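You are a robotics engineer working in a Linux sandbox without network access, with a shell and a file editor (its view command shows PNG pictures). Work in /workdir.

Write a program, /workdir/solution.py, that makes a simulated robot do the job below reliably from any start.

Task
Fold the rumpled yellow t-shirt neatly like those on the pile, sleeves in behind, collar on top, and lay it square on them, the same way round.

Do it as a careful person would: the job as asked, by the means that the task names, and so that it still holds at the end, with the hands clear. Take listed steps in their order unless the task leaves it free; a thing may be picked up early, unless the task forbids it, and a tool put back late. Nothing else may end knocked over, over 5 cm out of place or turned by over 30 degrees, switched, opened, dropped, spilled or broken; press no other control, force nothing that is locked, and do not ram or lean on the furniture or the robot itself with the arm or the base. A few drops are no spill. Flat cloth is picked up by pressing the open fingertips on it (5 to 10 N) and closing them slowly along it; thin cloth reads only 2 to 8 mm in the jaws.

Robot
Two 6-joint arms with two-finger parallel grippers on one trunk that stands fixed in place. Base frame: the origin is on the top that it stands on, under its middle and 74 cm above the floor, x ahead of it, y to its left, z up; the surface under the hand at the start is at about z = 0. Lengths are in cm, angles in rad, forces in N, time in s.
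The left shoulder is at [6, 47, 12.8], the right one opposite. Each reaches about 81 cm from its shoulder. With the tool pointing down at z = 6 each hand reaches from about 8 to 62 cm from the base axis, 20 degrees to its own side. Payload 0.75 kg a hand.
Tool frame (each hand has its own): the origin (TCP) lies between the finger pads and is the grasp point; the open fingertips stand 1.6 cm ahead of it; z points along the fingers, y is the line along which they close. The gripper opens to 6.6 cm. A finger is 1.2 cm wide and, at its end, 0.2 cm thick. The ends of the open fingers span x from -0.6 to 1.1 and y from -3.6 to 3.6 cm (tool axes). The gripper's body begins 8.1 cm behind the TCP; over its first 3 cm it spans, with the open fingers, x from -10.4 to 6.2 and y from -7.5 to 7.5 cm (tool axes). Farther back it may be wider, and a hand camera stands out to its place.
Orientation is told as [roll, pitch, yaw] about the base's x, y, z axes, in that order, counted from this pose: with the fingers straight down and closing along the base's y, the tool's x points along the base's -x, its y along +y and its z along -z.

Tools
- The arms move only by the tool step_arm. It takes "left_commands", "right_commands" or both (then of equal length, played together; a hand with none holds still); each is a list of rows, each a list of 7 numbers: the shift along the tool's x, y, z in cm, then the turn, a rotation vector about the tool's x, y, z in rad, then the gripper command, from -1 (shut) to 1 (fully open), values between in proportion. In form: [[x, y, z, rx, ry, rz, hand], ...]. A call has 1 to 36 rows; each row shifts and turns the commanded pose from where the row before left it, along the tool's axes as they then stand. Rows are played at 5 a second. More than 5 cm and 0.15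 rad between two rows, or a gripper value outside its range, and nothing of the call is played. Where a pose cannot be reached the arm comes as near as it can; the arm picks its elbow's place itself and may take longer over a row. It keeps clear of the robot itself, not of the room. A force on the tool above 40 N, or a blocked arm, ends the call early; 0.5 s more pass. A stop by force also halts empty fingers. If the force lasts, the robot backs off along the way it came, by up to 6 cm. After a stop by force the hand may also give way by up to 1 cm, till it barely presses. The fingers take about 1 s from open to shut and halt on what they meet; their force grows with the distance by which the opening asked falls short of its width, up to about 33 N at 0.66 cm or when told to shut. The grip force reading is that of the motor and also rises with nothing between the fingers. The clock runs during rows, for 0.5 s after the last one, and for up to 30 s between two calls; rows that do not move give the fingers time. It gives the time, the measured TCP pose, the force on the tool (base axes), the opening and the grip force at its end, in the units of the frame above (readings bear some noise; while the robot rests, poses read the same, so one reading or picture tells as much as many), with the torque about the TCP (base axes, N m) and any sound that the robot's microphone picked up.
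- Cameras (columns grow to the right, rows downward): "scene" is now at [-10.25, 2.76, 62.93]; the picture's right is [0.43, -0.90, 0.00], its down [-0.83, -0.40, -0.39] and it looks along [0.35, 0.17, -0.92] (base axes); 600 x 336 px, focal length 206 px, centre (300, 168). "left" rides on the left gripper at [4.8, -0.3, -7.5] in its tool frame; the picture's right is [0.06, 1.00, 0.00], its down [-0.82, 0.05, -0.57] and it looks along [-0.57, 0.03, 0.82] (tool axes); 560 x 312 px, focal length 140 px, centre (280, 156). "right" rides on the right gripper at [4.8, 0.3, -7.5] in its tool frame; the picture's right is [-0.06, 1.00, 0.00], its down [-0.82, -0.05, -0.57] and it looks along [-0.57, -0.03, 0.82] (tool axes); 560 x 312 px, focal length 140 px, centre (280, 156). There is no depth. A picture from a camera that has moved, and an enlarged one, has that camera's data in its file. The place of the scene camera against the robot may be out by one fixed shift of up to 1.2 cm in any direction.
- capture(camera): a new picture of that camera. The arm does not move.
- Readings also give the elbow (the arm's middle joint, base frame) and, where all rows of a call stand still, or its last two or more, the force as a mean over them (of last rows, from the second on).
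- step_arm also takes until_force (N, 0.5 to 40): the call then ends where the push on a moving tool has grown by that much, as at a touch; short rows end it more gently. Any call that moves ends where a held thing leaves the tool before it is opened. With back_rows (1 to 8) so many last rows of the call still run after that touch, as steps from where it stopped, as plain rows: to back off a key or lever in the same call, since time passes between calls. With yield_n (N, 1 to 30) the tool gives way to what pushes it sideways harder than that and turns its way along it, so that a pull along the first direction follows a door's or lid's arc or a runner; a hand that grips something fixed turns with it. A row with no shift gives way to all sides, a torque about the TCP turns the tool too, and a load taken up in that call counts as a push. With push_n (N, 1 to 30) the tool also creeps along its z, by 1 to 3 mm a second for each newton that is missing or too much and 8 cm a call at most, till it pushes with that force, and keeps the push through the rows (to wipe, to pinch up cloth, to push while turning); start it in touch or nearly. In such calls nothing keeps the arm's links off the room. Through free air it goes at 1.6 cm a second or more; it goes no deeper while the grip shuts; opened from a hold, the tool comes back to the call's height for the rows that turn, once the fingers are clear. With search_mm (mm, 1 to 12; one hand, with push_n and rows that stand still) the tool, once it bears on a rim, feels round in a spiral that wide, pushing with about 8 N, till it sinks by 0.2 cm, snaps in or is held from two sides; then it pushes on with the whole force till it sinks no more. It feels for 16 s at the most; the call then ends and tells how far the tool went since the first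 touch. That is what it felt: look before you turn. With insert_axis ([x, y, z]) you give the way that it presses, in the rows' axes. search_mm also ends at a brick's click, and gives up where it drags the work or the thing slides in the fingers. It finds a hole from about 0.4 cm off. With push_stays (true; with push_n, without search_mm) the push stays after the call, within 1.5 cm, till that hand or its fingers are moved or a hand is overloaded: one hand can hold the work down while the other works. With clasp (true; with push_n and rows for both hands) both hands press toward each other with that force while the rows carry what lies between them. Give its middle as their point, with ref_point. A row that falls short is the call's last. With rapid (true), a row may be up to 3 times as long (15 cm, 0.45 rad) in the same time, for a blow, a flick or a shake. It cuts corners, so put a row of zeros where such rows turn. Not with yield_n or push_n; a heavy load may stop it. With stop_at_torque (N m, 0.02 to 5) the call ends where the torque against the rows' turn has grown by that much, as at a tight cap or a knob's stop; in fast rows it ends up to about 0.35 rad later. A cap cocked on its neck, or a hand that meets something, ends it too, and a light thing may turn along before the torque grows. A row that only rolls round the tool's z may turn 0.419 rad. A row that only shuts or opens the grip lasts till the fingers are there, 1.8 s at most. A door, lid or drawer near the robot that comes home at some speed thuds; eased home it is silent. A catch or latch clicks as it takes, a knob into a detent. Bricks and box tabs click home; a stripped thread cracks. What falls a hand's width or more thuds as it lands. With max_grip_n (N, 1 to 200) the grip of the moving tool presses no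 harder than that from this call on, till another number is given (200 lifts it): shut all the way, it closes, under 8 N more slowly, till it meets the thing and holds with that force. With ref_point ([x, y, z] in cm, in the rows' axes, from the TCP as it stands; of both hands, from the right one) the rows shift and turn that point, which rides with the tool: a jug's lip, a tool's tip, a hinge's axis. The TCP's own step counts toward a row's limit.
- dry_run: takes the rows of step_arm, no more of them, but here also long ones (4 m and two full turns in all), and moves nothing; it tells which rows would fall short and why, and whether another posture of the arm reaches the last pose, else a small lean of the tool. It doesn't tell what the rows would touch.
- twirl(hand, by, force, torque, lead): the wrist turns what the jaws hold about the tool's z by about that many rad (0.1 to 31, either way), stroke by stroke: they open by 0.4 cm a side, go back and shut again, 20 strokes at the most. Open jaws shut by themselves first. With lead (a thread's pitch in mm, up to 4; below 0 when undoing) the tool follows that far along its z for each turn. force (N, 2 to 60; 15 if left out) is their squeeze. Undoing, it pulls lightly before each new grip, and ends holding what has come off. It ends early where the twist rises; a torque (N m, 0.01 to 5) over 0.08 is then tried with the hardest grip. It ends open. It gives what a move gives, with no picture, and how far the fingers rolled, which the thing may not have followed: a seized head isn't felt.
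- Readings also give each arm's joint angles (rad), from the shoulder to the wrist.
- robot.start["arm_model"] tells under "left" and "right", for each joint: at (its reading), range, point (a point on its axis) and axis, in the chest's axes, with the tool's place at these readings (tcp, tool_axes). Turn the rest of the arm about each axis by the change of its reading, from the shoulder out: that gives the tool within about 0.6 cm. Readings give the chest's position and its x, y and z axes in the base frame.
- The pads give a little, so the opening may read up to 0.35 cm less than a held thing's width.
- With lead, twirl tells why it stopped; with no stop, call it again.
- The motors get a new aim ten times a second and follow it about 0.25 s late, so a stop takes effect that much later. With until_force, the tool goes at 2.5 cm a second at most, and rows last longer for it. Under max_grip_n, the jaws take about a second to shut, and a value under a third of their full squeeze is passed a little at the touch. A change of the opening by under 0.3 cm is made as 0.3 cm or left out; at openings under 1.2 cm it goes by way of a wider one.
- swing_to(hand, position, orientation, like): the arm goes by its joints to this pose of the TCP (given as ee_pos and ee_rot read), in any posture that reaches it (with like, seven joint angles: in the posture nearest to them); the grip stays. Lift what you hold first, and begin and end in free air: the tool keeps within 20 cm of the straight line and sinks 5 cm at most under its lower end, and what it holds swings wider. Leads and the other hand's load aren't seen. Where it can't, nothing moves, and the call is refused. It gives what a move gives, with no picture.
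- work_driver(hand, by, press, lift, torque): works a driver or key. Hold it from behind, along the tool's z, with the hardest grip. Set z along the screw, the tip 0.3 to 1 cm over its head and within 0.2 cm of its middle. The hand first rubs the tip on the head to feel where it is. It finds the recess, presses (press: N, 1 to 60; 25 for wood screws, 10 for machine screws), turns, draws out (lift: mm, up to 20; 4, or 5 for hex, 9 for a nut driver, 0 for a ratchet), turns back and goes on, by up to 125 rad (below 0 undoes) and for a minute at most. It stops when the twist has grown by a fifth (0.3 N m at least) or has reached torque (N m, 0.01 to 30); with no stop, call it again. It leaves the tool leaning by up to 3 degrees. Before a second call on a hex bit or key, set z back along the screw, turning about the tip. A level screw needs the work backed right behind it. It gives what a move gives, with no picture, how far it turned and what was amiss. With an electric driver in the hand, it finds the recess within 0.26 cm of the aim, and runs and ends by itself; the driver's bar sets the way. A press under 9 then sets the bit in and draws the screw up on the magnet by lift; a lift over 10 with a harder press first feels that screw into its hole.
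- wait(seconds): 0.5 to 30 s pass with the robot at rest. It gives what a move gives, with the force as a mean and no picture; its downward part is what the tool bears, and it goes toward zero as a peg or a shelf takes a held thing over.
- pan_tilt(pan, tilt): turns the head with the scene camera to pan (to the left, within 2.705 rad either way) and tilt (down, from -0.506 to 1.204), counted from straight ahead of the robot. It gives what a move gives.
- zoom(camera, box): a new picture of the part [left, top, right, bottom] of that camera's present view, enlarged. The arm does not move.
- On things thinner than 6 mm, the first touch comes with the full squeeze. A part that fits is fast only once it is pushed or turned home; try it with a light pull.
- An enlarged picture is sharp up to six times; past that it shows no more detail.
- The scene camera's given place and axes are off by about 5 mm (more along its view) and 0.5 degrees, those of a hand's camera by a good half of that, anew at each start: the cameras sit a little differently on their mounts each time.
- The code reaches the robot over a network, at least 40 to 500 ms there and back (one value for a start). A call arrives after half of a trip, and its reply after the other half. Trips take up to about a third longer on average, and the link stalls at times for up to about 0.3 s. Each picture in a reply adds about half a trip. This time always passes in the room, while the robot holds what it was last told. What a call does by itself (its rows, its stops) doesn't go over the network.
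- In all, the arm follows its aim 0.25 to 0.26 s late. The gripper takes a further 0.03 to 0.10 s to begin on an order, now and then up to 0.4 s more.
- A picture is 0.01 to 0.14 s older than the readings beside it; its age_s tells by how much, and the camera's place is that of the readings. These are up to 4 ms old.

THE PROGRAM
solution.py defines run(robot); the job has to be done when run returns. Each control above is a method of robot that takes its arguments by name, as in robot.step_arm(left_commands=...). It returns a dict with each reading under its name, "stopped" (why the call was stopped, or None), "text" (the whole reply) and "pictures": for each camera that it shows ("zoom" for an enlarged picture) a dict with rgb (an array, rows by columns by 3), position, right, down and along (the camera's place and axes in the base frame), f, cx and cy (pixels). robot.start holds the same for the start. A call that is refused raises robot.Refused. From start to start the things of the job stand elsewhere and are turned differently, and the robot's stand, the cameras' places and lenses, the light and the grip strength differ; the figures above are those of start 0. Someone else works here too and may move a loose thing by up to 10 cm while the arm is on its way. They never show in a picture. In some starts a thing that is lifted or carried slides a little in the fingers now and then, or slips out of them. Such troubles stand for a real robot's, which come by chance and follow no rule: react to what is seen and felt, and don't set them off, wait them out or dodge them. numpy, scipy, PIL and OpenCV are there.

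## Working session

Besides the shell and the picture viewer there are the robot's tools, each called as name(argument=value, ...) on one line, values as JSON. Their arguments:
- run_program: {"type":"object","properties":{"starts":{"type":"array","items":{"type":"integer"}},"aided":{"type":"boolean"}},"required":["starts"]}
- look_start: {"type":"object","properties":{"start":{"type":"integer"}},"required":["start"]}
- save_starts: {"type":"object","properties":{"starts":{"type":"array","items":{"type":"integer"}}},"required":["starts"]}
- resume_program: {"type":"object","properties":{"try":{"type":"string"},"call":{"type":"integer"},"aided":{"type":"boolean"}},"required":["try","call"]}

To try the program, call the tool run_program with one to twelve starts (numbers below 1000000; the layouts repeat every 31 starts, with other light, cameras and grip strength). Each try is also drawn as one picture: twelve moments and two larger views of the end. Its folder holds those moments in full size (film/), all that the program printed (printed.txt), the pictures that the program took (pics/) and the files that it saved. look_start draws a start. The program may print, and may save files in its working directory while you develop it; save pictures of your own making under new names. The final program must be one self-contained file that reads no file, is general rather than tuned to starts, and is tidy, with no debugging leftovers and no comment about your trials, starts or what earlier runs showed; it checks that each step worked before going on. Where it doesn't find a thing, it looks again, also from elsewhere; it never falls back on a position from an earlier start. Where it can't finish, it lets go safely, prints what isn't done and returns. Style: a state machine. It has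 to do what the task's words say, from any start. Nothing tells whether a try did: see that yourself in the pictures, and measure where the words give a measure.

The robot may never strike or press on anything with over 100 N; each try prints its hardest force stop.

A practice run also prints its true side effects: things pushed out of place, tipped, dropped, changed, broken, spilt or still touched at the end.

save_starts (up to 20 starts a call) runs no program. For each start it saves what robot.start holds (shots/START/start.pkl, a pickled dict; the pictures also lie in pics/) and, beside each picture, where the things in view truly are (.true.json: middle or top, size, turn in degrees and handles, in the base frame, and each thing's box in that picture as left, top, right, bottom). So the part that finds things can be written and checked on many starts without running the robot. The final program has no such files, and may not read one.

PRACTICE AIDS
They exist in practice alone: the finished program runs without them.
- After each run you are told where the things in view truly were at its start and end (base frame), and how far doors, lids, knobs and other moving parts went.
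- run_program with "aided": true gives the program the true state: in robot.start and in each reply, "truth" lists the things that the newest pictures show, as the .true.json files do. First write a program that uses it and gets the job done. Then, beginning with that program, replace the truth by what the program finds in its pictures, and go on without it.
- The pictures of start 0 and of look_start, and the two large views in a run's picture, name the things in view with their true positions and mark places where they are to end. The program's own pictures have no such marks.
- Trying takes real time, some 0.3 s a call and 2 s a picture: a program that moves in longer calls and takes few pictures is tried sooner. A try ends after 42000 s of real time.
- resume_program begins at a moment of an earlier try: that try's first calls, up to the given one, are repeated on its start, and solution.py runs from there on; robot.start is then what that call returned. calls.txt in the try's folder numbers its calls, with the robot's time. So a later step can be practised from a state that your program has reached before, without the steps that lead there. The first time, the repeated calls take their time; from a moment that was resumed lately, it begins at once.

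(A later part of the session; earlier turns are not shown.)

```bash
cd /workdir; cat src/e_room.py src/c_vision.py
```

```text
# ---------------------------------------------------------------- the camera, the pile and the table

TABLE_GRID = Grid((-30, -70), (75, 70), 2)
CLOTH_HEIGHT = 0.5


def fingertip_pixel(view, backdrop, tip, axes):
    """Where the end of the shut fingers shows against the backdrop, or None."""
    expected = view.pixel(tip)
    along = unit(expected - view.pixel(tip - 4 * axes[:, 2]))
    per_cm = view.f / np.linalg.norm(tip - view.position)
    pixels = np.stack(np.indices(view.rgb.shape[:2])[::-1], -1) + 0.5
    before = backdrop.sample(backdrop.rgb, view.position + 50 * view.ray(pixels))
    ratio = ((cv2.GaussianBlur(view.rgb, (0, 0), 1.5) + 8.0) / (before + 8.0)).min(-1)
    ratio = np.clip(200 * ratio, 0, 200).astype(np.uint8)
    near = np.linalg.norm(pixels - expected, axis=-1) < 5 * per_cm
    if near.sum() < 100:
        return None
    limit = cv2.threshold(ratio[near], 0, 1, cv2.THRESH_OTSU)[0]
    fingers = patches(opened(near & (ratio <= limit), 5), per_cm ** 2)
    if not fingers:
        return None
    found = pixels[fingers[0]]
    reach = found @ along
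    end = found[reach > reach.max() - 0.35 * per_cm].mean(0)
    end += along * (reach.max() - end @ along)
    return end if np.linalg.norm(end - expected) < 4 * per_cm else None


def camera_correction(sightings):
    """The shift and turn of the scene camera that best explain (picture, point, pixel) sightings."""
    def residuals(correction):
        misses = []
        for picture, point, pixel in sightings:
            view = View(picture, correction)
            misses.append((view.pixel(point) - pixel) * np.linalg.norm(point - view.position) / view.f / 0.35)
        return np.concatenate(misses)

    spread = np.array([1.0, 1.0, 1.0, 0.012, 0.012, 0.012])
    best = least_squares(lambda x: np.concatenate([residuals(x * spread), x]), np.zeros(6),
                         loss="soft_l1", f_scale=1.5).x * spread
    return best, float(np.median(np.linalg.norm(residuals(best).reshape(-1, 2), axis=1)) * 0.35)


class Pile:
    """The stack of folded shirts; its frame lies in the middle of the top one."""

    HALF_SIZE = np.array([9.2, 11.2])
    PRINT = np.array([0.0, -4.8])
    HEIGHT = 6.2

    def __init__(self, frame):
        self.frame = frame

    def corners(self, margin=0.0, height=HEIGHT):
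        ring = self.frame.world(np.array([(1, 1), (-1, 1), (-1, -1), (1, -1)]) * (self.HALF_SIZE + margin))
        return np.vstack([at_height(ring, height), at_height(ring, 0.0)])

    def distance(self, points):
        return box_distance(self.frame.local(points), self.HALF_SIZE + 0.5)

    def shift_from(self, other):
        return float(np.linalg.norm(self.corners() - other.corners(), axis=1).max())


def top_of_pile(view):
    """The yellow patches at the pile's height that bear a print: (cloth, print) pairs of regions."""
    grid = Grid(TABLE_GRID.low, (75, 70), 5)
    cloth = view.sample(255 * yellow(view.rgb).astype(np.uint8), at_height(grid.points(), Pile.HEIGHT)) > 127
    colours = view.sample(view.rgb, at_height(grid.points(), Pile.HEIGHT))
    found = []
    for patch in patches(cloth, 200 * grid.per_cm ** 2):
        marks = opened(patch & ~cloth & (colours.max(-1) > 0.4 * np.median(colours[patch & cloth][:, 0])), 7)
        marks = patches(widened(marks, 9), 35 * grid.per_cm ** 2)
        if marks:
            found.append((Region(grid, patch), Region(grid, marks[0])))
    return sorted(found, key=lambda pair: -pair[1].area)


def fit_pile(view, cloth, mark):
    """Fits the top shirt's edges that face away from the camera, with the print off its middle."""
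    along = np.linspace(-0.7, 0.7, 12)[:, None]
    outwards = np.repeat([(1, 0), (-1, 0), (0, -1), (0, 1)], len(along), axis=0)
    rim = (outwards + np.tile(along, (4, 1)) * outwards[:, ::-1]) * (Pile.HALF_SIZE - (0.3, 0.4))

    def residuals(values):
        frame = Frame(values[:2], values[2] / 10)
        gaps = cloth.distance(frame.world(rim))
        hides_side = ((rim - frame.local(view.position)) * outwards).sum(-1) > 2
        gaps = np.where(hides_side, gaps, np.maximum(gaps, 0) + 0.1 * np.minimum(gaps, 0))
        return np.concatenate([gaps, np.tile(frame.local(mark.centre) - Pile.PRINT, 12)])

    starts = [np.array([*Frame(mark.centre, angle).world(-Pile.PRINT), 10 * angle])
              for angle in np.radians(np.arange(0, 360, 6))]
    start = min(starts, key=lambda values: np.minimum(np.abs(residuals(values)), 3).sum())
    best = least_squares(residuals, start, loss="cauchy", f_scale=0.6, diff_step=1e-3)
    return Pile(Frame(best.x[:2], wrapped(best.x[2] / 10))), float(np.abs(best.fun).mean())


class Table:
    """How far a point is from the table's edge and from the things that stand on it."""

    def __init__(self, view):
        floor = at_height(TABLE_GRID.points(), 0.0)
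        cloth = widened(view.sample(255 * yellow(view.rgb).astype(np.uint8), floor) > 0, 9)
        tone = np.log(cv2.medianBlur(view.sample(view.rgb, floor), 5) + 6.0)
        change = tone - np.median(tone[widened(cloth, 21) & ~cloth], axis=0)
        light = change.mean(-1)
        hue = np.linalg.norm(change - light[..., None], axis=-1)
        bare = patches(opened((np.abs(light + 0.2) < 0.8) & (hue < 0.12 - 0.1 * np.minimum(light, 0)), 5))[0]
        top = TABLE_GRID.filled(cv2.convexHull(TABLE_GRID.points()[bare].astype(np.float32))[:, 0])
        things = opened(top & ~bare & ~cloth, 9)
        things |= np.linalg.norm(floor, axis=-1) < POST_FOOT_RADIUS
        for shoulder in SHOULDER.values():
            things |= np.linalg.norm(floor[..., :2] - shoulder[:2], axis=-1) < ARM_FOOT_RADIUS
        self.top, self.things = Region(TABLE_GRID, top), Region(TABLE_GRID, things)


class Sight:
    """The shirt as one close-up shows it: its silhouette, where that is its own edge, its print and its ridges."""

    WHOLE_PRINT, STEEP_SHADE = 38.0, 0.15

    def __init__(self, view, silhouette, plain, height):
        self.view, self.silhouette, self.plain = view, silhouette, plain
        per_cm = silhouette.grid.per_cm
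        points = silhouette.grid.points()
        colours = view.sample(view.rgb, at_height(points, height))
        lit = colours.max(-1) > 0.4 * np.median(colours[silhouette.mask][:, 0])
        marks = opened((silhouette.field < -0.7) & ~yellow(colours) & lit, 7)
        groups = patches(widened(marks, 15))
        self.marks = marks & groups[0] if groups else marks
        self.print = points[self.marks]
        self.print_middle = None
        if len(self.print) > self.WHOLE_PRINT * per_cm ** 2:
            self.print_middle = np.array(cv2.minEnclosingCircle(self.print.astype(np.float32))[0])
        bare = ~widened(~yellow(colours), 9) & (silhouette.field < -1.0)
        light = np.log(colours[..., :2].sum(-1) + 10.0)
        shade = cv2.GaussianBlur(light * bare, (0, 0), 2.6) / (cv2.GaussianBlur(1.0 * bare, (0, 0), 2.6) + 1e-6)
        slopes = np.stack(np.gradient(shade), -1) * per_cm
        steep = bare & (np.linalg.norm(slopes, axis=-1) > self.STEEP_SHADE)
        self.ridges, self.slopes = points[steep], slopes[steep]

    def area_of(self, points, frame, middle, half_size):
        """The area that those of some points of the silhouette's grid cover which lie in a rectangle of a frame."""
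        inside = box_distance(frame.local(points) - middle, half_size) < 0
        return float(inside.sum()) / self.silhouette.grid.per_cm ** 2

    def wrinkles(self, trunk):
        """The area of the ridges across a trunk, short of its seams and rounded edges; those along it hang out."""
        left, right = (min(trunk.reach(way, -trunk.length / 2) - 2, 12) for way in (-1, 1))
        return self.area_of(self.ridges[np.abs(self.slopes @ trunk.frame.v) > self.STEEP_SHADE], trunk.frame,
                            ((right - left) / 2, -2 - trunk.length / 2), ((right + left) / 2, trunk.length / 2 - 5))

    def fit_print(self, angle):
        """The frame of a whole print that points about this way, and how far folds have warped its pattern."""
        marks = Region(self.silhouette.grid, self.marks)
        fit = least_squares(lambda values: marks.distance(Frame(values[:2], values[2] / 4).world(values[3] / 4 * PRINT_RIMS)),
                            [*self.print_middle, 4 * angle, 4.0])
        return Frame(fit.x[:2], fit.x[2] / 4), math.sqrt(np.mean(fit.fun ** 2))

    def collars(self, reach=10.0):
        """The likely collars whose outline is in plain view."""
        hidden = self.silhouette.outline[~self.plain]
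        return [(error, frame) for error, frame in likely_collars(self.silhouette, reach)
                if (np.linalg.norm(hidden - frame.origin, axis=1) < 6).sum() < 12]

    def collar_above_print(self, reach):
        """The frame of the collar that fits with the place of the print, or None."""
        if self.print_middle is None:
            return None
        for error, collar in likely_collars(self.silhouette, reach):
            if error < 0.36 and np.linalg.norm((collar.local(self.print_middle) + (0, PRINT_DEPTH)) / (4, 2.5)) < 1:
                return collar
        return None

    def neck(self, angle):
        """The frame at the neck of a folded shirt that points about this way, or None."""
        if self.print_middle is None:
            return None
        frame = Frame(self.print_middle, angle)
        outline = frame.local(self.silhouette.outline)
        frame = frame.moved((0, outline[farthest(outline, 1, 1, 0)[0], 1] + 0.3))
        collar = self.collar_above_print(8)
        if collar is not None and np.linalg.norm(collar.origin - frame.origin) < 3.5:
            return frame.moved(frame.local(collar.origin) * (0.6, 1))
        return frame

    def neck_opposite(self, hems):
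        """The frame at the neck as told by the print and a hem that fits with its place, or None."""
        for doubt, hem, _ in hems if self.print_middle is not None else ():
            if doubt < 6 and np.linalg.norm((hem.local(self.print_middle) - (0, LENGTH - PRINT_DEPTH)) / (3.5, 4)) < 1:
                return self.neck(hem.angle)
        return None

    def trunk(self, neck, folded=()):
        return Trunk(self.silhouette.outline, self.plain, neck, folded)


class Eyes:
    """The scene camera and what it has shown of the pile and the table."""

    PAN, TILT = 0.0, 1.2
    PILE_MARGIN = 1.2

    def __init__(self, robot):
        self.robot = robot
        self.correction, self.calibrated = np.zeros(6), False
        self.overview = self.pile = self.table = None

    def turn_head(self, pan=PAN, tilt=TILT):
        self.robot.pan_tilt(pan=pan, tilt=tilt)

    def capture(self):
        self.overview = View(self.robot.capture(camera="scene")["pictures"]["scene"], self.correction)
        return self.overview

    def enlarge(self, points, margin):
        """The raw picture of the part of the view that holds these points."""
        around = np.reshape(points, (-1, 1, 3)) + margin * np.array([(1, 1, 0), (1, -1, 0), (-1, 1, 0), (-1, -1, 0)])
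        pixels = self.overview.pixel(around.reshape(-1, 3))
        size = np.array(self.overview.rgb.shape[1::-1])
        low = np.clip(pixels.min(0), 0, size - 20)
        high = np.clip(pixels.max(0), low + 20, size)
        return self.robot.zoom(camera="scene", box=[*low.tolist(), *high.tolist()])["pictures"]["zoom"]

    def close_up(self, points, margin):
        return View(self.enlarge(points, margin), self.correction)

    def find_pile(self, tolerance=0.8):
        """Looks for the pile in the newest overview, near where it was; keeps the last sighting if it is covered."""
        found = [fit_pile(self.overview, *pair) for pair in top_of_pile(self.overview)]
        found = [(pile, error) for pile, error in found if self.pile is None or pile.shift_from(self.pile) < 18]
        pile, error = min(found, key=lambda entry: entry[1], default=(None, math.inf))
        if error < tolerance:
            self.pile = pile
        return error

    def shadow(self, corners, grid, height):
        """The part of a level plane that shows in line with the body between these corners."""
        corners = self.overview.on_plane(self.overview.pixel(corners), height * UP, UP)
        return Region(grid, grid.filled(cv2.convexHull(corners[:, :2].astype(np.float32))[:, 0]))

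    def behind_pile(self, margin):
        return self.shadow(self.pile.corners(margin), TABLE_GRID, CLOTH_HEIGHT)

    def _cloth(self, view, grid, height, beside_pile=True):
        mask = yellow(view.rgb) & ~(view.covered_by(self.pile.corners(self.PILE_MARGIN)) & beside_pile)
        mask = view.sample(255 * mask.astype(np.uint8), at_height(grid.points(), height)) > 127
        return patches(opened(mask, 3), 30 * grid.per_cm ** 2)

    def find_shirt(self, height=CLOTH_HEIGHT):
        """The shirt beside the pile, or None if the newest overview does not show it."""
        rough = self._cloth(self.overview, TABLE_GRID, height)
        if not rough:
            return None
        points = TABLE_GRID.points()[rough[0]]
        view = self.close_up(at_height(points[::7], 0.0), 4)
        grid = Grid(points.min(0) - 8, points.max(0) + 8, 6)
        fine = self._cloth(view, grid, height)
        if not fine:
            return None
        silhouette = Region(grid, fine[0])
        room = np.minimum(self.behind_pile(self.PILE_MARGIN).distance(silhouette.outline),
                          -self.table.top.distance(silhouette.outline))
        return Sight(view, silhouette, room > 0.6, height)

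    def look_at_pile(self, height):
        """The whole pile as it shows with a shirt on it whose top lies at this height, or None."""
        middle = self.pile.frame.origin
        view, grid = self.close_up(at_height(middle, height), 18), Grid(middle - 24, middle + 24, 6)
        cloth = self._cloth(view, grid, height, beside_pile=False)
        return Sight(view, Region(grid, cloth[0]), None, height) if cloth else None


# ---------------------------------------------------------------- pictures

class View:
    """One picture with its camera, put right by a shift and a small turn of the camera."""

    def __init__(self, picture, correction=np.zeros(6)):
        self.rgb = np.asarray(picture["rgb"])
        self.position = np.asarray(picture["position"], float) + correction[:3]
        self.axes = np.array([picture[key] for key in ("right", "down", "along")], float).T @ turn(correction[3:])
        self.f = float(picture["f"])
        self.centre = np.array([picture["cx"], picture["cy"]], float)

    def pixel(self, points):
        local = (np.asarray(points, float) - self.position) @ self.axes
        return self.centre + self.f * local[..., :2] / np.maximum(local[..., 2:], 1e-3)

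    def ray(self, pixels):
        return unit(at_height((np.asarray(pixels, float) - self.centre) / self.f, 1.0) @ self.axes.T)

    def on_plane(self, pixels, point, normal):
        rays = self.ray(pixels)
        return self.position + rays * (((point - self.position) @ normal) / (rays @ normal))[..., None]

    def sample(self, image, points):
        """The values of an image of this view at a 2-D array of points in the room."""
        where = np.clip(self.pixel(points) - 0.5, -1e4, 1e4).astype(np.float32)
        return cv2.remap(image, where[..., 0], where[..., 1], cv2.INTER_LINEAR)

    def covered_by(self, corners):
        """The pixels inside the convex hull of some points in the room."""
        mask = np.zeros(self.rgb.shape[:2], np.uint8)
        if ((corners - self.position) @ self.axes[:, 2]).min() > 1:
            cv2.fillConvexPoly(mask, cv2.convexHull(np.round(self.pixel(corners) - 0.5).astype(np.int32)), 1)
        return mask > 0


class Grid:
    """A raster over a rectangle of a plane; rows run along the first coordinate."""

    def __init__(self, low, high, per_cm):
        self.low, self.per_cm = np.asarray(low, float), per_cm
        self.shape = tuple(np.ceil((np.asarray(high) - self.low) * per_cm).astype(int))

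    def points(self, cells=None):
        if cells is None:
            cells = np.stack(np.indices(self.shape), -1)
        return self.low + cells / self.per_cm

    def cells(self, points):
        return (np.asarray(points, float)[..., :2] - self.low) * self.per_cm

    def filled(self, polygon):
        mask = np.zeros(self.shape, np.uint8)
        cv2.fillPoly(mask, [np.round(16 * self.cells(polygon)[:, ::-1]).astype(np.int32)], 1, shift=4)
        return mask > 0


class Region:
    """A patch of a plane, with its outline and the signed distance from it (negative inside)."""

    def __init__(self, grid, mask):
        self.grid, self.mask = grid, mask
        inside = mask.astype(np.uint8)
        outer = cv2.distanceTransform(1 - inside, cv2.DIST_L2, cv2.DIST_MASK_PRECISE)
        inner = cv2.distanceTransform(inside, cv2.DIST_L2, cv2.DIST_MASK_PRECISE)
        self.field = cv2.GaussianBlur(np.where(mask, 0.5 - inner, outer - 0.5) / grid.per_cm, (0, 0), 0.8)
        contour = max(cv2.findContours(inside, cv2.RETR_EXTERNAL, cv2.CHAIN_APPROX_NONE)[0], key=len)
        self.outline = resampled(grid.points(contour[:, 0, ::-1]), 0.25)
        self.area = mask.sum() / grid.per_cm ** 2
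        self.centre = grid.points(np.argwhere(mask).mean(0))

    def distance(self, points):
        cells = self.grid.cells(points)
        held = np.clip(cells, 0, np.array(self.grid.shape) - 1.001)
        whole = held.astype(int)
        i, j = whole[..., 0], whole[..., 1]
        a, b = held[..., 0] - i, held[..., 1] - j
        field = self.field
        return ((field[i, j] * (1 - b) + field[i, j + 1] * b) * (1 - a)
                + (field[i + 1, j] * (1 - b) + field[i + 1, j + 1] * b) * a
                + np.abs(cells - held).sum(-1) / self.grid.per_cm)

    def nearest_edge(self, point):
        return self.outline[np.linalg.norm(self.outline - point, axis=1).argmin()]


def resampled(polygon, spacing):
    """Evenly spaced points round a closed polygon."""
    closed = np.vstack([polygon, polygon[:1]])
    along = np.concatenate([[0], np.cumsum(np.linalg.norm(np.diff(closed, axis=0), axis=1))])
    marks = np.linspace(0, along[-1], max(3, round(along[-1] / spacing)), endpoint=False)
    return np.stack([np.interp(marks, along, closed[:, k]) for k in (0, 1)], -1)


def yellow(rgb):
    """The pixels of the cloth's colour, in light and in shade."""
    red, green, blue = cv2.split(cv2.GaussianBlur(rgb.astype(np.float32), (0, 0), 0.8))
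    return ((np.minimum(red, 1.25 * green) - blue > 0.27 * red + 5) & (green < 1.13 * red) & (green > 0.48 * red))


def opened(mask, size):
    kernel = cv2.getStructuringElement(cv2.MORPH_ELLIPSE, (size, size))
    return cv2.morphologyEx(mask.astype(np.uint8), cv2.MORPH_OPEN, kernel) > 0


def widened(mask, size):
    return cv2.dilate(mask.astype(np.uint8), cv2.getStructuringElement(cv2.MORPH_ELLIPSE, (size, size))) > 0


def patches(mask, least=1):
    """The connected parts of a mask with their holes filled, the largest first."""
    contours = cv2.findContours(mask.astype(np.uint8), cv2.RETR_EXTERNAL, cv2.CHAIN_APPROX_NONE)[0]
    return [cv2.drawContours(np.zeros(mask.shape, np.uint8), [contour], -1, 1, cv2.FILLED) > 0
            for contour in sorted(contours, key=cv2.contourArea, reverse=True) if cv2.contourArea(contour) >= least]
```

```bash
cd /workdir; cat dev/layer.py dev/puppet.py dev/variants.py dev/build.py dev/fake.py dev/allfake.sh dev/ed.py; cat src/a_geometry.py | sed -n 1,172p
```

```text
# ================================================================ development layer
import json, os, re, sys, time, traceback
np.set_printoptions(precision=1, suppress=True, linewidth=220)


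class Spy:
    def __init__(S, r): S.r = r; S.start = r.start; S.Refused = r.Refused; S.n = 0; S.t = r.start.get('time', 0); S.last = None; S.truth = None; S.times = open('times.txt', 'w')
    def __getattr__(S, k):
        f = getattr(S.r, k)
        def g(**a):
            t = time.time(); o = f(**a); S.n += 1; dt = time.time() - t
            S.times.write('%d %s %d %.1f %.0f\n' % (S.n, k, len(a.get('left_commands') or a.get('right_commands') or ()), o.get('time', S.t) - S.t, dt)); S.times.flush()
            if dt > 330: print('   SLOW', S.n, k, '%.1f s sim %.0f s real' % (o.get('time', S.t) - S.t, dt), flush=True)
            S.t = o.get('time', S.t)
            if k in ('capture', 'zoom') and o.get('truth'):
                S.truth = [t for t in o['truth'] if t.get('name') == 'yellow t-shirt']
                with open('truth.txt', 'a') as fh: fh.write('%d %s\n' % (S.n, json.dumps([t for t in o['truth'] if 't-shirt' in t.get('name', '')])))
            if k in ('step_arm', 'swing_to'):
                S.last = o; extra = [l for l in o.get('text', '').split('\n') if not re.match(r'(time|left_|right_|chest|head|left joints|right joints)', l)]
                if extra: print('   TEXT', S.n, ' / '.join(extra)[:330], flush=True)
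            return o
        return g


class Canvas:
    def __init__(S, view, frame, half=32, ppc=7, z=0.4):
        S.f = frame; S.half = half; S.ppc = ppc; t = (np.arange(2 * half * ppc) + .5) / ppc - half
        S.im = view.sample(view.rgb, at_height(S.f.world(np.stack(np.meshgrid(t, -t), -1)), z))[..., ::-1].copy()
    def px(S, p): l = S.f.local(p); return np.round(np.stack([l[..., 0] + S.half, S.half - l[..., 1]], -1) * S.ppc - .5).astype(np.int32)
    def dot(S, p, col, r=3):
        for q in np.atleast_2d(S.px(np.array(p))): cv2.circle(S.im, tuple(map(int, q)), r, col, -1)


class DevHands(Hands):
    def logged(S, f, poses, thick, *args):
        a = S.arms; j = S.job; S.L = {s: [] for s in poses}; flush = a.flush; t = j.robot.t
        def logged():
            flush()
            for s, (p, _) in poses.items():
                shut = a.opening[s] == 0
                S.L[s].append('z%.1f F%.0f' % (a.place(s)[2], a.reading[s + '_ft_force'][2]) + (' e%s W%.2f' % ((a.place(s) - p)[:2], a.width(s)) if shut else ''))
        a.flush = logged
        try: return f(poses, *args)
        finally:
            a.flush = flush
            for s, (p, A) in poses.items():
                print('     press %s r=%.0f tilt=%.0f' % (s[0], np.linalg.norm((p - SHOULDER[s])[:2]), np.degrees(np.linalg.norm(lean_of(A)))), '>'.join(S.L[s]), '%.0fs' % (j.robot.t - t), flush=True)
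                j.dots.append((a.place(s), (0, 0, 255)))
    def pinch(S, poses, opening, both=()): S.logged(super().pinch, poses, False, opening, both)
    def scoop(S, side, point, axes, n): return S.logged(lambda poses: Hands.scoop(S, side, point, axes, n), {side: (point, axes)}, True)
    def carry(S, leg, speed, rest=0):
        a = S.arms; j = S.job; late = j.last_move is State.LAY_ON_PILE and len(leg) == 2
        if j.V.get('verbose'):
            c = [max(float(pose_costs(s, *leg[s][k], j.eyes.pile, leg[OTHER[s]][k][0] if len(leg) == 2 else None)) for s in leg) for k in range(len(next(iter(leg.values()))))]
            if max(c) > 6: print('     costs', np.round(c))
        super().carry(leg, speed, rest)
        if j.V.get('verbose') == 1: print('     carry', j.clock(), ' | '.join('%s %s lag%s w%.2f q%s' % (s[0], a.place(s), a.lag(s), a.width(s), np.array(a.reading[s + '_joint angles'])[[0, 1, 3, 4, 5, 6]]) for s in leg))
        if j.last_move is State.FOLD_SIDES and len(leg['left']) == 1 and not j.puppet and a.place('left')[2] > 5:
            q = (a.place('left') + a.place('right')) / 2; j.snap('fan', at_height(q, 5), 26); j.truth(j.laid_in, q)
        if late and not j.puppet:
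            q = (a.place('left') + a.place('right')) / 2; j.snap('held', at_height(q, q[2] / 2 + 2), max(22, q[2] * .7))
            j.truth(j.laid_in if j.last_move is State.FOLD_IN_HALF else Frame(q[:2], heading(a.place('left') - a.place('right')) + QUARTER * j.survey.edge_of['left']), q)
    def lay(S, leg, speed, exact=1):
        super().lay(leg, speed, exact); a = S.arms; j = S.job
        print('     laid', j.clock(), ' | '.join('%s err%s w%.2f' % (s[0], a.place(s) - leg[s][-1][0], a.width(s)) for s in leg), flush=True); j.dots = j.dots[-2:] * (j.last_move is State.FOLD_SECOND_SIDE) + [(a.place(s), (255, 0, 0)) for s in leg]


class Dev(Job):
    def __init__(S, robot, V, puppet=None):
        super().__init__(Spy(robot)); S.V = V; S.hands = DevHands(S.arms); S.hands.job = S; S.t0 = time.time(); S.k = 0; S.dots = []; S.puppet = puppet
        for k, v in V.items():
            for o in (S, S.hands):
                if hasattr(o, k): setattr(o, k, v)
            if k in globals(): globals()[k] = np.array(v) if isinstance(v, list) else v
        find = S.eyes.find_pile
        def logged(*a):
            p = S.eyes.pile; e = find(*a); d = S.eyes.pile.shift_from(p) if p else 0
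            if a or d > .5 or e > .3: print('   find_pile err %.2f shift %.1f' % (e, d))
            return e
        S.eyes.find_pile = logged
        for st in State: setattr(S, st.value, S.wrap(st, getattr(S, st.value)))
    def truth(S, F, hands=None):
        L = lambda p: '(%.1f %.1f %.1f)' % (*F.local(p), p[2])
        for t in S.robot.truth or []: print('       truth', '' if hands is None else 'hands' + L(hands), 'neck', L(t['neck']) if 'neck' in t else '', 'own', ' '.join(map(L, t.get('own_corners', []))), 'top', t.get('top_z'), 'open', t.get('lies_open'), '' if hands is not None else 'corners ' + ' '.join(map(L, t.get('corners', []))), flush=True)
    def clock(S): return '[%d] %.0fs/%.0f' % (S.robot.n, S.robot.t, time.time() - S.t0)
    def wrap(S, st, f):
        def g():
            if st is not State.ASSESS: print(S.clock(), st.name, flush=True)
            try: r = f()
            except (Setback, S.robot.Refused):
                a = S.arms; print('   SETBACK', S.clock(), ' | '.join('%s %s w%.2f q%s' % (s[0], a.place(s), a.width(s), np.array(a.reading[s + '_joint angles'])[[0, 1, 3, 4, 5, 6]]) for s in SIDES), flush=True)
                if not S.puppet: S.snap('setback')
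                raise
            if S.puppet: S.puppet.after(st, S)
            return r
        return g
    def save(S, tag, im): S.k += 1; cv2.imwrite(f'd{S.k:02d}_{tag}.png', im)
    def snap(S, tag, pt=None, m=20, hands=()):
        e = S.eyes
        if pt is None: S.save(tag, S.robot.capture(camera='scene')['pictures']['scene']['rgb'][:, 130:470, ::-1].copy())
        else: S.save(tag, e.enlarge(np.array([pt + m * UP * .7, pt - m * UP * .7]), m * .6)['rgb'][:, 132:468, ::-1].copy())
        for s in hands: S.save(tag + '_' + s, S.robot.capture(camera=s)['pictures'][s]['rgb'][:, 100:460, ::-1].copy())
    def calibrate(S):
        if S.puppet: S.eyes.turn_head(); S.hands.go(Hands.REST, dict.fromkeys(SIDES, 0.0)); S.eyes.calibrated = True; return State.ASSESS
        r = super().calibrate(); print('   cal', [round(float(x), 4) for x in S.eyes.correction]); return r
    def _cheapest(S, options, kind=Plan):
        t = time.process_time()
        try: best = super()._cheapest(options, kind)
        except OutOfReach:
            print('   no plan', [(round(float(o[0]), 1), round(kind(S.eyes.pile, *o[1]).cost, 1)) for o in options]); raise
        S.plan = p = best[0]
        def tell(s, k):
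            (q, R), (o, _) = ([p.starts[x], *(l[x][-1] for l in p.legs)][k] for x in (s, OTHER[s] if len(p.starts) == 2 else s))
            if kind is Plan or len(p.starts) == 1: return round(math.degrees(yaw_of(R))), round(math.degrees(np.linalg.norm(lean_of(R))))
            e = S.survey.edge_of[s]; sw, seat = p.seats[s]; B = turn(-heading(o - q) * UP) @ R @ seat.T; a = Rotation.from_matrix(B).as_euler('XZY', degrees=True)
            return '%.0f/%.0f/%.0f' % (-a[2] + 32, -e * a[0], -e * a[1]) if k else 'sw%.0f' % math.degrees(sw)
        print('   plan', [round(float(o[0]), 1) for o in options], round(p.cost, 1), *(['droop %.2f' % p.droop] if kind is EdgePlan else []), [(x.world((0, -21)).round().tolist(), round(math.degrees(x.angle))) if isinstance(x, Frame) else x for x in best[1:]],
              {s[0]: [tell(s, k) for k in range(len(p.legs) + 1)] for s in p.starts}, '%.1fs' % (time.process_time() - t), flush=True)
        if S.puppet: S.puppet.planned(S, best)
        return best
    def _judge_packet(S):
        r = super()._judge_packet(); t = S.trunk
        if t is not None and t.length < 30: print('   packet', r, 'stay %.1f' % S.survey.packet(t.frame, S._inside_creases(GRIP_FROM_FOLD - t.length, 0), np.zeros((1, 2)))[0], {s: (round(float(c), 1), d) for s, (c, d) in S._shifts().items()})
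        return r
    def _draw_trail(S, c):
        r = super()._draw_trail(c)
        if S.puppet: S.puppet.trail(*r)
        return r
    def assess(S):
        S.trunk = None; folded = S.folded; first = S.survey is None; r = super().assess(); s = S.sight; t = S.trunk
        if first: print('   pile', S.eyes.pile.frame.origin, '%.0f' % math.degrees(S.eyes.pile.frame.angle), 'strips', {f'{k[0]}{k[1][0]}': (round(c, 1), F.world((0, -21)).round().tolist(), round(math.degrees(F.angle))) for k, (c, F) in S.survey.strips.items()})
        o = '%s look area %.0f print %.0f' % (S.clock(), s.silhouette.area, len(s.print) / 36)
        if not S.folded: o += ' collar %.2f hems %s' % (likely_collars(s.silhouette)[0][0], [round(h[0], 1) for h in likely_hems(s.silhouette)[:2]])
        if t: o += ' | folded %s len %.1f top %.1f hem(r %.2f s %.2f) ' % (folded, t.length, t.top, t.hem.roughness, t.hem.slope) + ' '.join('side%d(%.1f..%.1f r %.2f b %.1f%s)' % (w, t.reach(w, -5), t.reach(w, -40), e.roughness, e.bulge, '' if e.seen else ' unseen') for w, e in t.sides.items()) + ' print %s wr %.0f' % (t.frame.local(s.print_middle), s.wrinkles(t))
        print(o, flush=True)
        if t: S.truth(t.frame)
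        if t:
            C = Canvas(s.view, t.frame.moved((0, -21)), 26, 9, .8) if t.length > 28 else Canvas(s.view, t.frame.moved((0, -11)), 18, 13, 1.3)
            for u in (-9, 9): C.dot(t.frame.world([(u, v) for v in range(-44, 3, 3)]), (255, 255, 255), 1)
            C.dot(t.frame.origin, (0, 255, 0), 2)
        else: C = Canvas(s.view, Frame(s.silhouette.centre, 0))
        for p, c in S.dots[-4:]: C.dot(p[:2], c)
        S.dots = []; S.save('look_' + r.value, C.im); S.dump(folded); return r
    def dump(S, folded):
        F = S.laid_in; d = dict(correction=S.eyes.correction.tolist(), last_move=S.last_move and S.last_move.name, folded=list(folded), laid_in=F and [*F.origin.tolist(), F.angle], lays=S.lays, shakes=S.shakes)
        with open('states.txt', 'a') as fh: fh.write('%d %r\n' % (S.robot.n, d))
    def load(S, d):
        S.eyes.correction = np.array(d['correction']); S.eyes.calibrated = True; S.last_move = d['last_move'] and State[d['last_move']]; S.folded = tuple(d['folded']); S.lays = d.get('lays', 0); S.shakes = d.get('shakes', 0)
        S.laid_in = d['laid_in'] and Frame(d['laid_in'][:2], d['laid_in'][2])
        for s in SIDES: S.arms.swing(s, *S.arms.aim[s])
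        if 'pile' in d: S.eyes.pile = Pile(Frame(d['pile'][:2], d['pile'][2]))
        return State[d.get('state', 'ASSESS')]
    def check_pile(S):
        if S.puppet: S.hands.park(); return State.DONE
        S.sight = None; r = super().check_pile(); e = S.eyes; Pf = e.pile.frame
        if S.sight is not None:
            C = Canvas(S.sight.view, Pf, 20, 11, 8.4); C.dot(resampled(e.pile.corners()[:4, :2], 1.5), (0, 0, 255), 1); S.save('end', C.im)
            S.truth(Pf); print('   END pile', [round(float(x), 2) for x in (*Pf.origin, Pf.angle)], r, S.sight.print_middle is not None and np.round(S._faults_on_pile(), 2).tolist())
        with open('states.txt', 'a') as fh: fh.write('%d %r\n' % (S.robot.n, dict(correction=e.correction.tolist(), last_move='LAY_ON_PILE', folded=[], laid_in=None, pile=[*Pf.origin.tolist(), Pf.angle], state='CHECK_PILE')))
        return r
    def give_up(S):
        super().give_up()
        if S.last_move is State.LAY_ON_PILE: S.side_view()
    def done(S): super().done(); S.side_view()
    def side_view(S):
        if not S.puppet:
            with contextlib.suppress(Setback, S.robot.Refused):
                s = 'left' if S.eyes.pile.frame.origin[1] > 0 else 'right'; q = at_height(S.eyes.pile.frame.origin, 7); S.hands.go({s: outward(s, q + at_height(17 * unit((SHOULDER[s] - q)[:2]), 12), .7)})
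                S.save('side', S.robot.capture(camera=s)['pictures'][s]['rgb'][:, 124:436, ::-1].copy()); S.hands.park()


def run(robot):
    out = sys.stdout; sys.stdout = open('log.txt', 'w'); no = int((re.findall(r'start(\d+)', os.getcwd()) or [0])[-1]); V = {**BASE, **VAR.get(no, {})}; print(VAR.get(no))
    puppet = Puppet(robot, True, V) if V.get('air') else None; job = Dev(puppet or robot, V, puppet)
    try: job.run(job.load(V['resume']) if V.get('resume') else State.CALIBRATE)
    except Exception: traceback.print_exc(file=sys.stdout); print('CRASH', job.clock())
    print('FINISHED', job.clock(), 'setbacks', job.setbacks); sys.stdout.flush(); sys.stdout = out


class Puppet:
    """Paints a make-believe shirt into the pictures and lifts low poses clear of the real one."""
    def __init__(S, r, air, V):
        S.r = r; S.air = air; S.V = V; S.Refused = r.Refused; S.shape = None; S.mark = None; S.cmd = {}; S.shut = {}; S.start = S.fix(dict(r.start)); S.heap = None
        for s in SIDES: S.sync(s, S.start)
    def up(S, p): return p + UP * 9 * np.clip(1 - p[2] / 25, 0, 1) * S.air
    def down(S, p): return p - UP * 9 * np.clip(1 - (p[2] - 9) / 16, 0, 1) * S.air
    def axes(S, o, s): return Rotation.from_euler('xyz', o[s + '_ee_rot']).as_matrix() @ TOOL_DOWN
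    def sync(S, s, o): S.cmd[s] = np.array(o[s + '_ee_pos'], float), S.axes(o, s)
    def fix(S, o):
        for s in SIDES:
            if s + '_ee_pos' in o: o[s + '_ee_pos'] = S.down(np.array(o[s + '_ee_pos'], float)).tolist()
            if S.shut.get(s) and s + '_grip_width' in o: o[s + '_grip_width'] = 1.2
        return o
    def pan_tilt(S, **k): return S.fix(S.r.pan_tilt(**k))
    def wait(S, **k):
        o = S.fix(S.r.wait(**k))
        for s in SIDES: S.sync(s, o)
        return o
    def swing_to(S, **k):
        o = S.fix(S.r.swing_to(**k)); S.cmd[k['hand']] = np.array(k['position']), Rotation.from_euler('xyz', k['orientation']).as_matrix() @ TOOL_DOWN; return o
    def step_arm(S, **k):
        for s in SIDES:
            rows = []
            for r in k.get(s + '_commands', []):
                p, R = S.cmd[s]; q = p + R @ r[:3]; d = R.T @ (S.up(q) - S.up(p)); rows.append([*d.tolist(), *r[3:]]); S.cmd[s] = q, R @ turn(r[3:6]); S.shut[s] = r[6] == -1
            if rows: k[s + '_commands'] = rows
        return S.fix(S.r.step_arm(**k))
    def paint(S, p):
        p = dict(p); v = View(p); im = v.rgb.copy()
        if S.shape is not None:
            m = widened(yellow(im) & ~v.covered_by(S.pile.corners(1.2)), 9) & ~v.covered_by(S.pile.corners(1.2)); ring = widened(m, 15) & ~m & ~v.covered_by(S.pile.corners(1.2))
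            if m.any(): im[widened(m, 9) & ~v.covered_by(S.pile.corners(1.2))] = np.median(im[ring], 0)
            for poly in S.shape: cv2.fillPoly(im, [np.round(16 * (v.pixel(at_height(poly, .5)) - .5)).astype(np.int32)], (220, 170, 50), cv2.LINE_AA, 4)
            off = S.table.top.distance(v.on_plane(np.stack(np.indices(im.shape[:2])[::-1], -1) + .5, .5 * UP, UP)) > 0.2; im[off] = v.rgb[off]
            if S.mark is not None: cv2.fillPoly(im, [v.pixel(at_height(S.mark + 4.4 * direction(np.linspace(0, 6.28, 30)), .5)).astype(np.int32)], (200, 60, 120))
        p['rgb'] = im; return p
    def capture(S, **k): o = S.fix(S.r.capture(**k)); o['pictures'] = {c: S.paint(p) for c, p in o['pictures'].items()}; return o
    def zoom(S, **k): o = S.fix(S.r.zoom(**k)); o['pictures'] = {c: S.paint(p) for c, p in o['pictures'].items()}; return o
    def planned(S, job, best): S.pile = job.eyes.pile; S.table = job.eyes.table
    def trail(S, side, F): S.first = side; S.mark = None; S.shape = [F.world([(-1, 0), (1, 0), (7, -25), (5, -41), (0, -45), (-7, -30)])]
    def after(S, st, job):
        G = job.laid_in; O = resampled(OUTLINE, .4)
        if st is State.SHAKE_OUT:
            e = {s: job.plan.legs[-1][s][-1][0][:2] for s in SIDES}; a, b = e[S.first], e[OTHER[S.first]]; back = unit(job.plan.legs[-1][S.first][0][0][:2] - a)
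            g = 1 if np.cross(at_height(b - a, 0), at_height(back, 0))[2] > 0 else -1; c, h = np.array([-23. * g, -12]), np.array([13.5 * g, -41.5])
            F = Frame((0, 0), heading(b - a) - heading(Frame((0, 0), 0).world(h - c))); F = Frame((a + b) / 2 - F.world((c + h) / 2), F.angle); W = F.world(O); d = (W - a) @ back
            S.shape = [W - np.minimum(d, 0)[:, None] * back, W - (np.maximum(d, 0) + 2 * np.minimum(d, 0))[:, None] * back]; S.mark = F.world((0, -12)) if g > 0 else None; S.flip = g < 0
        elif st in (State.LAY_BY_SHOULDERS, State.LAY_BY_HEM):
            if st is State.LAY_BY_SHOULDERS and (S.flip or S.V.get('hem')): O[:, 1] = np.minimum(O[:, 1], -4)
            S.shape = [G.world(O)]; S.mark = G.world((0, -14.6))
        elif st in (State.FOLD_SIDES, State.FOLD_FIRST_SIDE, State.FOLD_SECOND_SIDE):
            for w in job.folded: O[:, 0] = w * np.minimum(w * O[:, 0], 9.3 + O[:, 1] / 20)
            S.shape = [G.world(O)]; S.mark = G.world((0, -14.6))
        elif st is State.FOLD_IN_HALF:
            O[:, 0] = np.clip(O[:, 0], -9.2, 9.2); O[:, 1] = np.maximum(O[:, 1], -21.5); G = G.moved((0, -HALF_FOLD_TRAVEL)); S.shape = [G.world(O)]; S.mark = G.world((0, -14.6))
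        elif st is State.SHIFT_PACKET:
            (s, w), = job.plan.legs[0].items(); d = (w[-1][0] - job.plan.starts[s][0])[:2]; S.shape = [S.shape[0] + d]; S.mark = S.mark + d
        elif st in (State.LAY_ON_PILE,): S.shape = []; S.mark = None


BASE = dict(air=0, verbose=1, TIME_LIMIT=175, LAST_RESTART=0, MOST_SETBACKS=2, LENIENCE=1.5)
VAR = {**{k: dict(DIRECT=False) for k in (36, 45, 60, 55)}, **{k: dict(FAN=False) for k in (40, 46)}}
import glob,sys
s=''.join(open(f).read() for f in sorted(glob.glob('/workdir/src/*.py')))
open('/workdir/dev/sol.py','w').write(s)
d=s+''.join(open('/workdir/dev/'+f).read() for f in('layer.py','puppet.py','variants.py'))
open('/workdir/dev/devsol.py','w').write(d)
if 'dev' in sys.argv: open('/workdir/solution.py','w').write(d)
if 'final' in sys.argv: open('/workdir/solution.py','w').write(s)
# kinematic stand-in robot for smoke tests: replays given pictures
import sys,pickle,numpy as np,cv2,json,glob; sys.path.insert(0,'/workdir/dev')
from sol import *
def scene(s):
    f=glob.glob(f'/workdir/runs/006_start{s}/D.pkl')
    if f: return pickle.load(open(f[0],'rb'))['scene']
    f=sorted(glob.glob(sorted(glob.glob(f'/workdir/runs/01[2-9]_start{s}'))[-1]+'/pics/*_scene.png')); f=[x for x in f if int(x.split('/')[-1][:3])>=9][0]
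    d=json.load(open(f[:-4]+'.json')); d['rgb']=cv2.imread(f)[...,::-1].copy(); return d
class Fake:
    class Refused(Exception): pass
    def __init__(S,s):
        S.start=pickle.load(open((glob.glob(f'/workdir/shots/{s}/start.pkl')+['/workdir/shots/25/start.pkl'])[0],'rb')); S.P=scene(s); S.R={k:v for k,v in S.start.items() if k not in('pictures','text')}; S.t=0
    def out(S,**k): return {**S.R,'time':S.t,'stopped':None,'text':'time',**k}
    def pan_tilt(S,pan,tilt): return S.out()
    def wait(S,seconds): return S.out()
    def swing_to(S,hand,position,orientation,like=None): S.R[hand+'_ee_pos']=position; S.R[hand+'_ee_rot']=orientation; return S.out()
    def capture(S,camera): return S.out(pictures={camera:dict(S.P)})
    def zoom(S,camera,box):
        p=dict(S.P); k=min(600/(box[2]-box[0]),336/(box[3]-box[1])); c=np.array([box[0]+box[2],box[1]+box[3]])/2; t=np.array([300,168])-k*c
        p['rgb']=cv2.warpAffine(p['rgb'],np.array([[k,0,t[0]],[0,k,t[1]]]),(600,336)); p['f']*=k; p['cx']=p['cx']*k+t[0]; p['cy']=p['cy']*k+t[1]
        return S.out(pictures={'zoom':p})
    def step_arm(S,**k):
        for s in SIDES:
            rows=k.get(s+'_commands')
            if not rows: continue
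            assert len(rows)<=36
            p=np.array(S.R[s+'_ee_pos'],float); R=Rotation.from_euler('xyz',S.R[s+'_ee_rot']).as_matrix()@TOOL_DOWN
            for r in rows:
                assert np.linalg.norm(r[:3])<=5 and np.linalg.norm(r[3:6])<=.15 and -1<=r[6]<=1,r
                p=p+R@r[:3]; R=R@turn(r[3:6]); sp=arm_posture(s,p+R@FINGERTIP,R)[0]; assert sp<59.8,(s,p,sp)
            S.R[s+'_ee_pos']=p.tolist(); S.R[s+'_ee_rot']=Rotation.from_matrix(R@TOOL_DOWN).as_euler('xyz').tolist(); S.R[s+'_grip_width']=max(.3,(rows[-1][6]+1)*3.3); n=len(rows)
        S.t+=n*.2+.7; return S.out()
if __name__=='__main__':
    import devsol as D,os,time
    for s in sys.argv[1].split(','):
        os.makedirs(f'/workdir/runs/fake_start{s}',exist_ok=True); os.chdir(f'/workdir/runs/fake_start{s}'); os.system('rm -f d*.png')
        V={**D.BASE,'verbose':0,**eval(sys.argv[2] if len(sys.argv)>2 else '{}')}; p=D.Puppet(Fake(int(s)),False,V); j=D.Dev(p,V,p); print('=====',s); j.run()
#!/bin/bash
# usage: allfake.sh starts
cd /workdir; echo $1 | tr ',' '\n' | xargs -P2 -I{} sh -c 'python dev/fake.py {} "dict(TIME_LIMIT=400,verbose=2,MOST_SETBACKS=0)" > /tmp/fake_{}.txt 2>&1'
python - $1 <<'PY'
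import sys,re
for s in sys.argv[1].split(','):
    o=s.rjust(2)+' '; st=''
    for l in open(f'/tmp/fake_{s}.txt'):
        m=re.match(r'\[\d+\] \S+ ([A-Z_]+)$',l.strip())
        if m: st=m[1]; o+='' if st in('CALIBRATE','CHECK_PILE') else '|'+{'FOLD_SIDES':'fan','SHAKE_OUT':'sh','LAY_BY_SHOULDERS':'ls','LAY_BY_HEM':'lh','FOLD_FIRST_SIDE':'f1','FOLD_SECOND_SIDE':'f2','FOLD_IN_HALF':'half','SHIFT_PACKET':'shift','LAY_ON_PILE':'pile'}.get(st,st)+' '
        m=re.match(r'\s+plan \[(.*?)\] (\S+) (?:droop \S+ )?(\[.*?\]) \{',l)
        if m: o+='%.0f+%.0f '%(min(map(float,m[1].split(','))),float(m[2]))+(re.sub(r'\.0|[ \[\]\']','',m[3])+' ' if st in('FOLD_SIDES','FOLD_FIRST_SIDE','LAY_BY_SHOULDERS') else '')
        if 'no plan' in l: o+='NOPLAN'+l.split('plan')[1].strip()[:60]+' '
        if 'Error' in l: o+=l.strip()[:80]
    print(o[:300])
PY
import os
P=lambda p: os.path.join('/workdir',p)
def sub(path,a,b,cnt=1):
    s=open(P(path)).read(); assert a in s,(path,a); open(P(path),'w').write(s.replace(a,b,cnt))
def between(path,a,b,new):
    s=open(P(path)).read(); i=s.index(a); j=s.index(b,i) if b else len(s); open(P(path),'w').write(s[:i]+new+s[j:])
import contextlib
import enum
import functools
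import itertools
import math
import re

import cv2
import numpy as np
from scipy.optimize import least_squares
from scipy.spatial.transform import Rotation

SIDES = ("left", "right")
OTHER = {"left": "right", "right": "left"}
SIGN = {"left": 1.0, "right": -1.0}
UP = np.array([0.0, 0.0, 1.0])
QUARTER = math.pi / 2

# The robot (cm, rad).
SHOULDER = {side: np.array([6.0, 47.0 * SIGN[side], 12.8]) for side in SIDES}
UPPER_ARM, FOREARM, HAND = 30.6, 30.0, 21.6
WRIST_REACH, WRIST_BEND, STOOP = 59.0, 2.08, 1.2
TOOL_DOWN = np.diag([-1.0, 1.0, -1.0])
FULL_OPENING = 6.6
FINGERTIP = np.array([0.25, 0.0, 1.6])
GRIPPER_HULL = np.array(
    [[6.2, 0, -7], [2.5, 7.5, -8.1], [2.5, -7.5, -8.1], [-2.5, 7.5, -8.1], [-2.5, -7.5, -8.1],
     [2.5, 0, -8.1], [2, 4, -4], [2, -4, -4], [-10.4, 2.5, -8.1], [-10.4, -2.5, -8.1],
     [-13, 0, -12], [4, 0, -14], [4, 4, -20], [4, -4, -20]]) - FINGERTIP
POST_FOOT, POST_TOP = np.array([1.0, 0.0, 0.0]), np.array([-16.0, 0.0, 52.0])
HEAD, HEAD_RADIUS = np.array([-14.0, 0.0, 61.0]), 9.0
POST_RADIUS, POST_FOOT_RADIUS, ARM_FOOT_RADIUS = 2.5, 5.0, 10.7


class Setback(Exception):
    """A step did not work; the job looks again and goes on from what it sees."""


class OutOfReach(Setback):
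    """The hands cannot do a step where the shirt lies."""


# ---------------------------------------------------------------- geometry

def unit(vector):
    vector = np.asarray(vector, float)
    return vector / (np.linalg.norm(vector, axis=-1, keepdims=True) + 1e-9)


def shortened(vector, length):
    return vector * min(1.0, length / (np.linalg.norm(vector) + 1e-9))


def heading(vector):
    return math.atan2(vector[1], vector[0])


def direction(angle):
    return np.stack([np.cos(angle), np.sin(angle)], -1)


def wrapped(angle, period=2 * math.pi):
    return (angle + period / 2) % period - period / 2


def at_height(xy, z):
    xy = np.asarray(xy, float)[..., :2]
    return np.concatenate([xy, np.broadcast_to(z, xy.shape[:-1])[..., None]], -1)


def turn(rotation_vector):
    return Rotation.from_rotvec(rotation_vector).as_matrix()


def turn_between(start, end):
    """The rotation vector, in the axes of start, that leads from start to end."""
    return Rotation.from_matrix(start.T @ end).as_rotvec()


def tool_axes(yaw, tilt):
    """The tool leaning by tilt towards yaw, its fingers closing level and across yaw."""
    yaw, tilt = np.broadcast_arrays(yaw, tilt)
    ahead, sine, cosine = at_height(direction(yaw), 0.0), np.sin(tilt)[..., None], np.cos(tilt)[..., None]
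    return np.stack([-cosine * ahead - sine * UP, np.cross(UP, ahead), sine * ahead - cosine * UP], -1)


def lean_of(axes):
    """The level rotation vector by which a tool leans away from straight down."""
    return unit(np.cross(-UP, axes[:, 2])) * math.acos(np.clip(-axes[2, 2], -1, 1))


def yaw_of(axes):
    """The yaw that a tool has when it is stood upright."""
    return heading(-(turn(-lean_of(axes)) @ axes)[:, 0])


def bearing(side, point):
    return heading(np.asarray(point)[:2] - SHOULDER[side][:2])


def outward(side, point, tilt):
    """The pose at point with the tool leaning straight away from the arm's shoulder."""
    return np.asarray(point, float), tool_axes(bearing(side, point), tilt)


def give(side, point):
    """By how many cm a hand's aim has to sink for each newton that it is to press at this point."""
    return (np.linalg.norm((point - SHOULDER[side])[:2]) / 28) ** 1.8 / 28


def arm_posture(side, point, axes):
    """Shoulder-to-wrist distance, upper arm's stoop, wrist's bend and forearm's direction for poses."""
    wrist = point - HAND * axes[..., 2] - SHOULDER[side]
    span = np.linalg.norm(wrist, axis=-1)
    inner = np.arccos(np.clip((span ** 2 + FOREARM ** 2 - UPPER_ARM ** 2) / (2 * span * FOREARM), -1, 1))
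    slope = np.arctan2(np.hypot(wrist[..., 0], wrist[..., 1]), wrist[..., 2])
    forearm = at_height(unit(wrist[..., :2]) * np.sin(slope + inner)[..., None], np.cos(slope + inner))
    return span, slope - inner, np.arccos(np.clip((forearm * axes[..., 2]).sum(-1), -1, 1)), forearm


def within_reach(side, point, axes):
    """The nearest pose that the arm holds without stretching out or overbending its wrist."""
    for _ in range(400):
        span, stoop, bend, _ = arm_posture(side, point, axes)
        if span <= WRIST_REACH and stoop <= STOOP and bend <= WRIST_BEND:
            break
        away = unit(point - SHOULDER[side])
        if axes[:, 2] @ away > 0.9:
            point = point - 0.1 * away
        else:
            axes = turn(0.01 * unit(np.cross(axes[:, 2], away))) @ axes
    return point, axes


def post_distance(points):
    """The distance of points from the head and the post that carries it."""
    along = POST_TOP - POST_FOOT
    share = np.clip((points - POST_FOOT) @ along / (along @ along), 0, 1)
    return np.minimum(np.linalg.norm(points - POST_FOOT - share[..., None] * along, axis=-1) - POST_RADIUS,
                      np.linalg.norm(points - HEAD, axis=-1) - HEAD_RADIUS)


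def excess(values):
    """The squares of what lies above zero."""
    return np.maximum(values, 0) ** 2


def box_distance(local, half_size):
    """Signed distance of points from a rectangle about the origin."""
    beyond = np.abs(local) - half_size
    return np.linalg.norm(np.maximum(beyond, 0), axis=-1) + np.minimum(beyond.max(-1), 0)


class Frame:
    """Axes on the table: v runs towards a shirt's collar and u to the right of that."""

    def __init__(self, origin, angle):
        self.origin = np.asarray(origin, float)
        self.angle = float(angle)
        self.v = direction(self.angle)
        self.u = np.array([self.v[1], -self.v[0]])

    def world(self, local):
        local = np.asarray(local, float)
        return self.origin + local[..., :1] * self.u + local[..., 1:] * self.v

    def local(self, points):
        offset = np.asarray(points, float)[..., :2] - self.origin
        return np.stack([offset @ self.u, offset @ self.v], -1)

    def moved(self, local=(0.0, 0.0), twist=0.0):
        return Frame(self.world(local), self.angle + twist)
```

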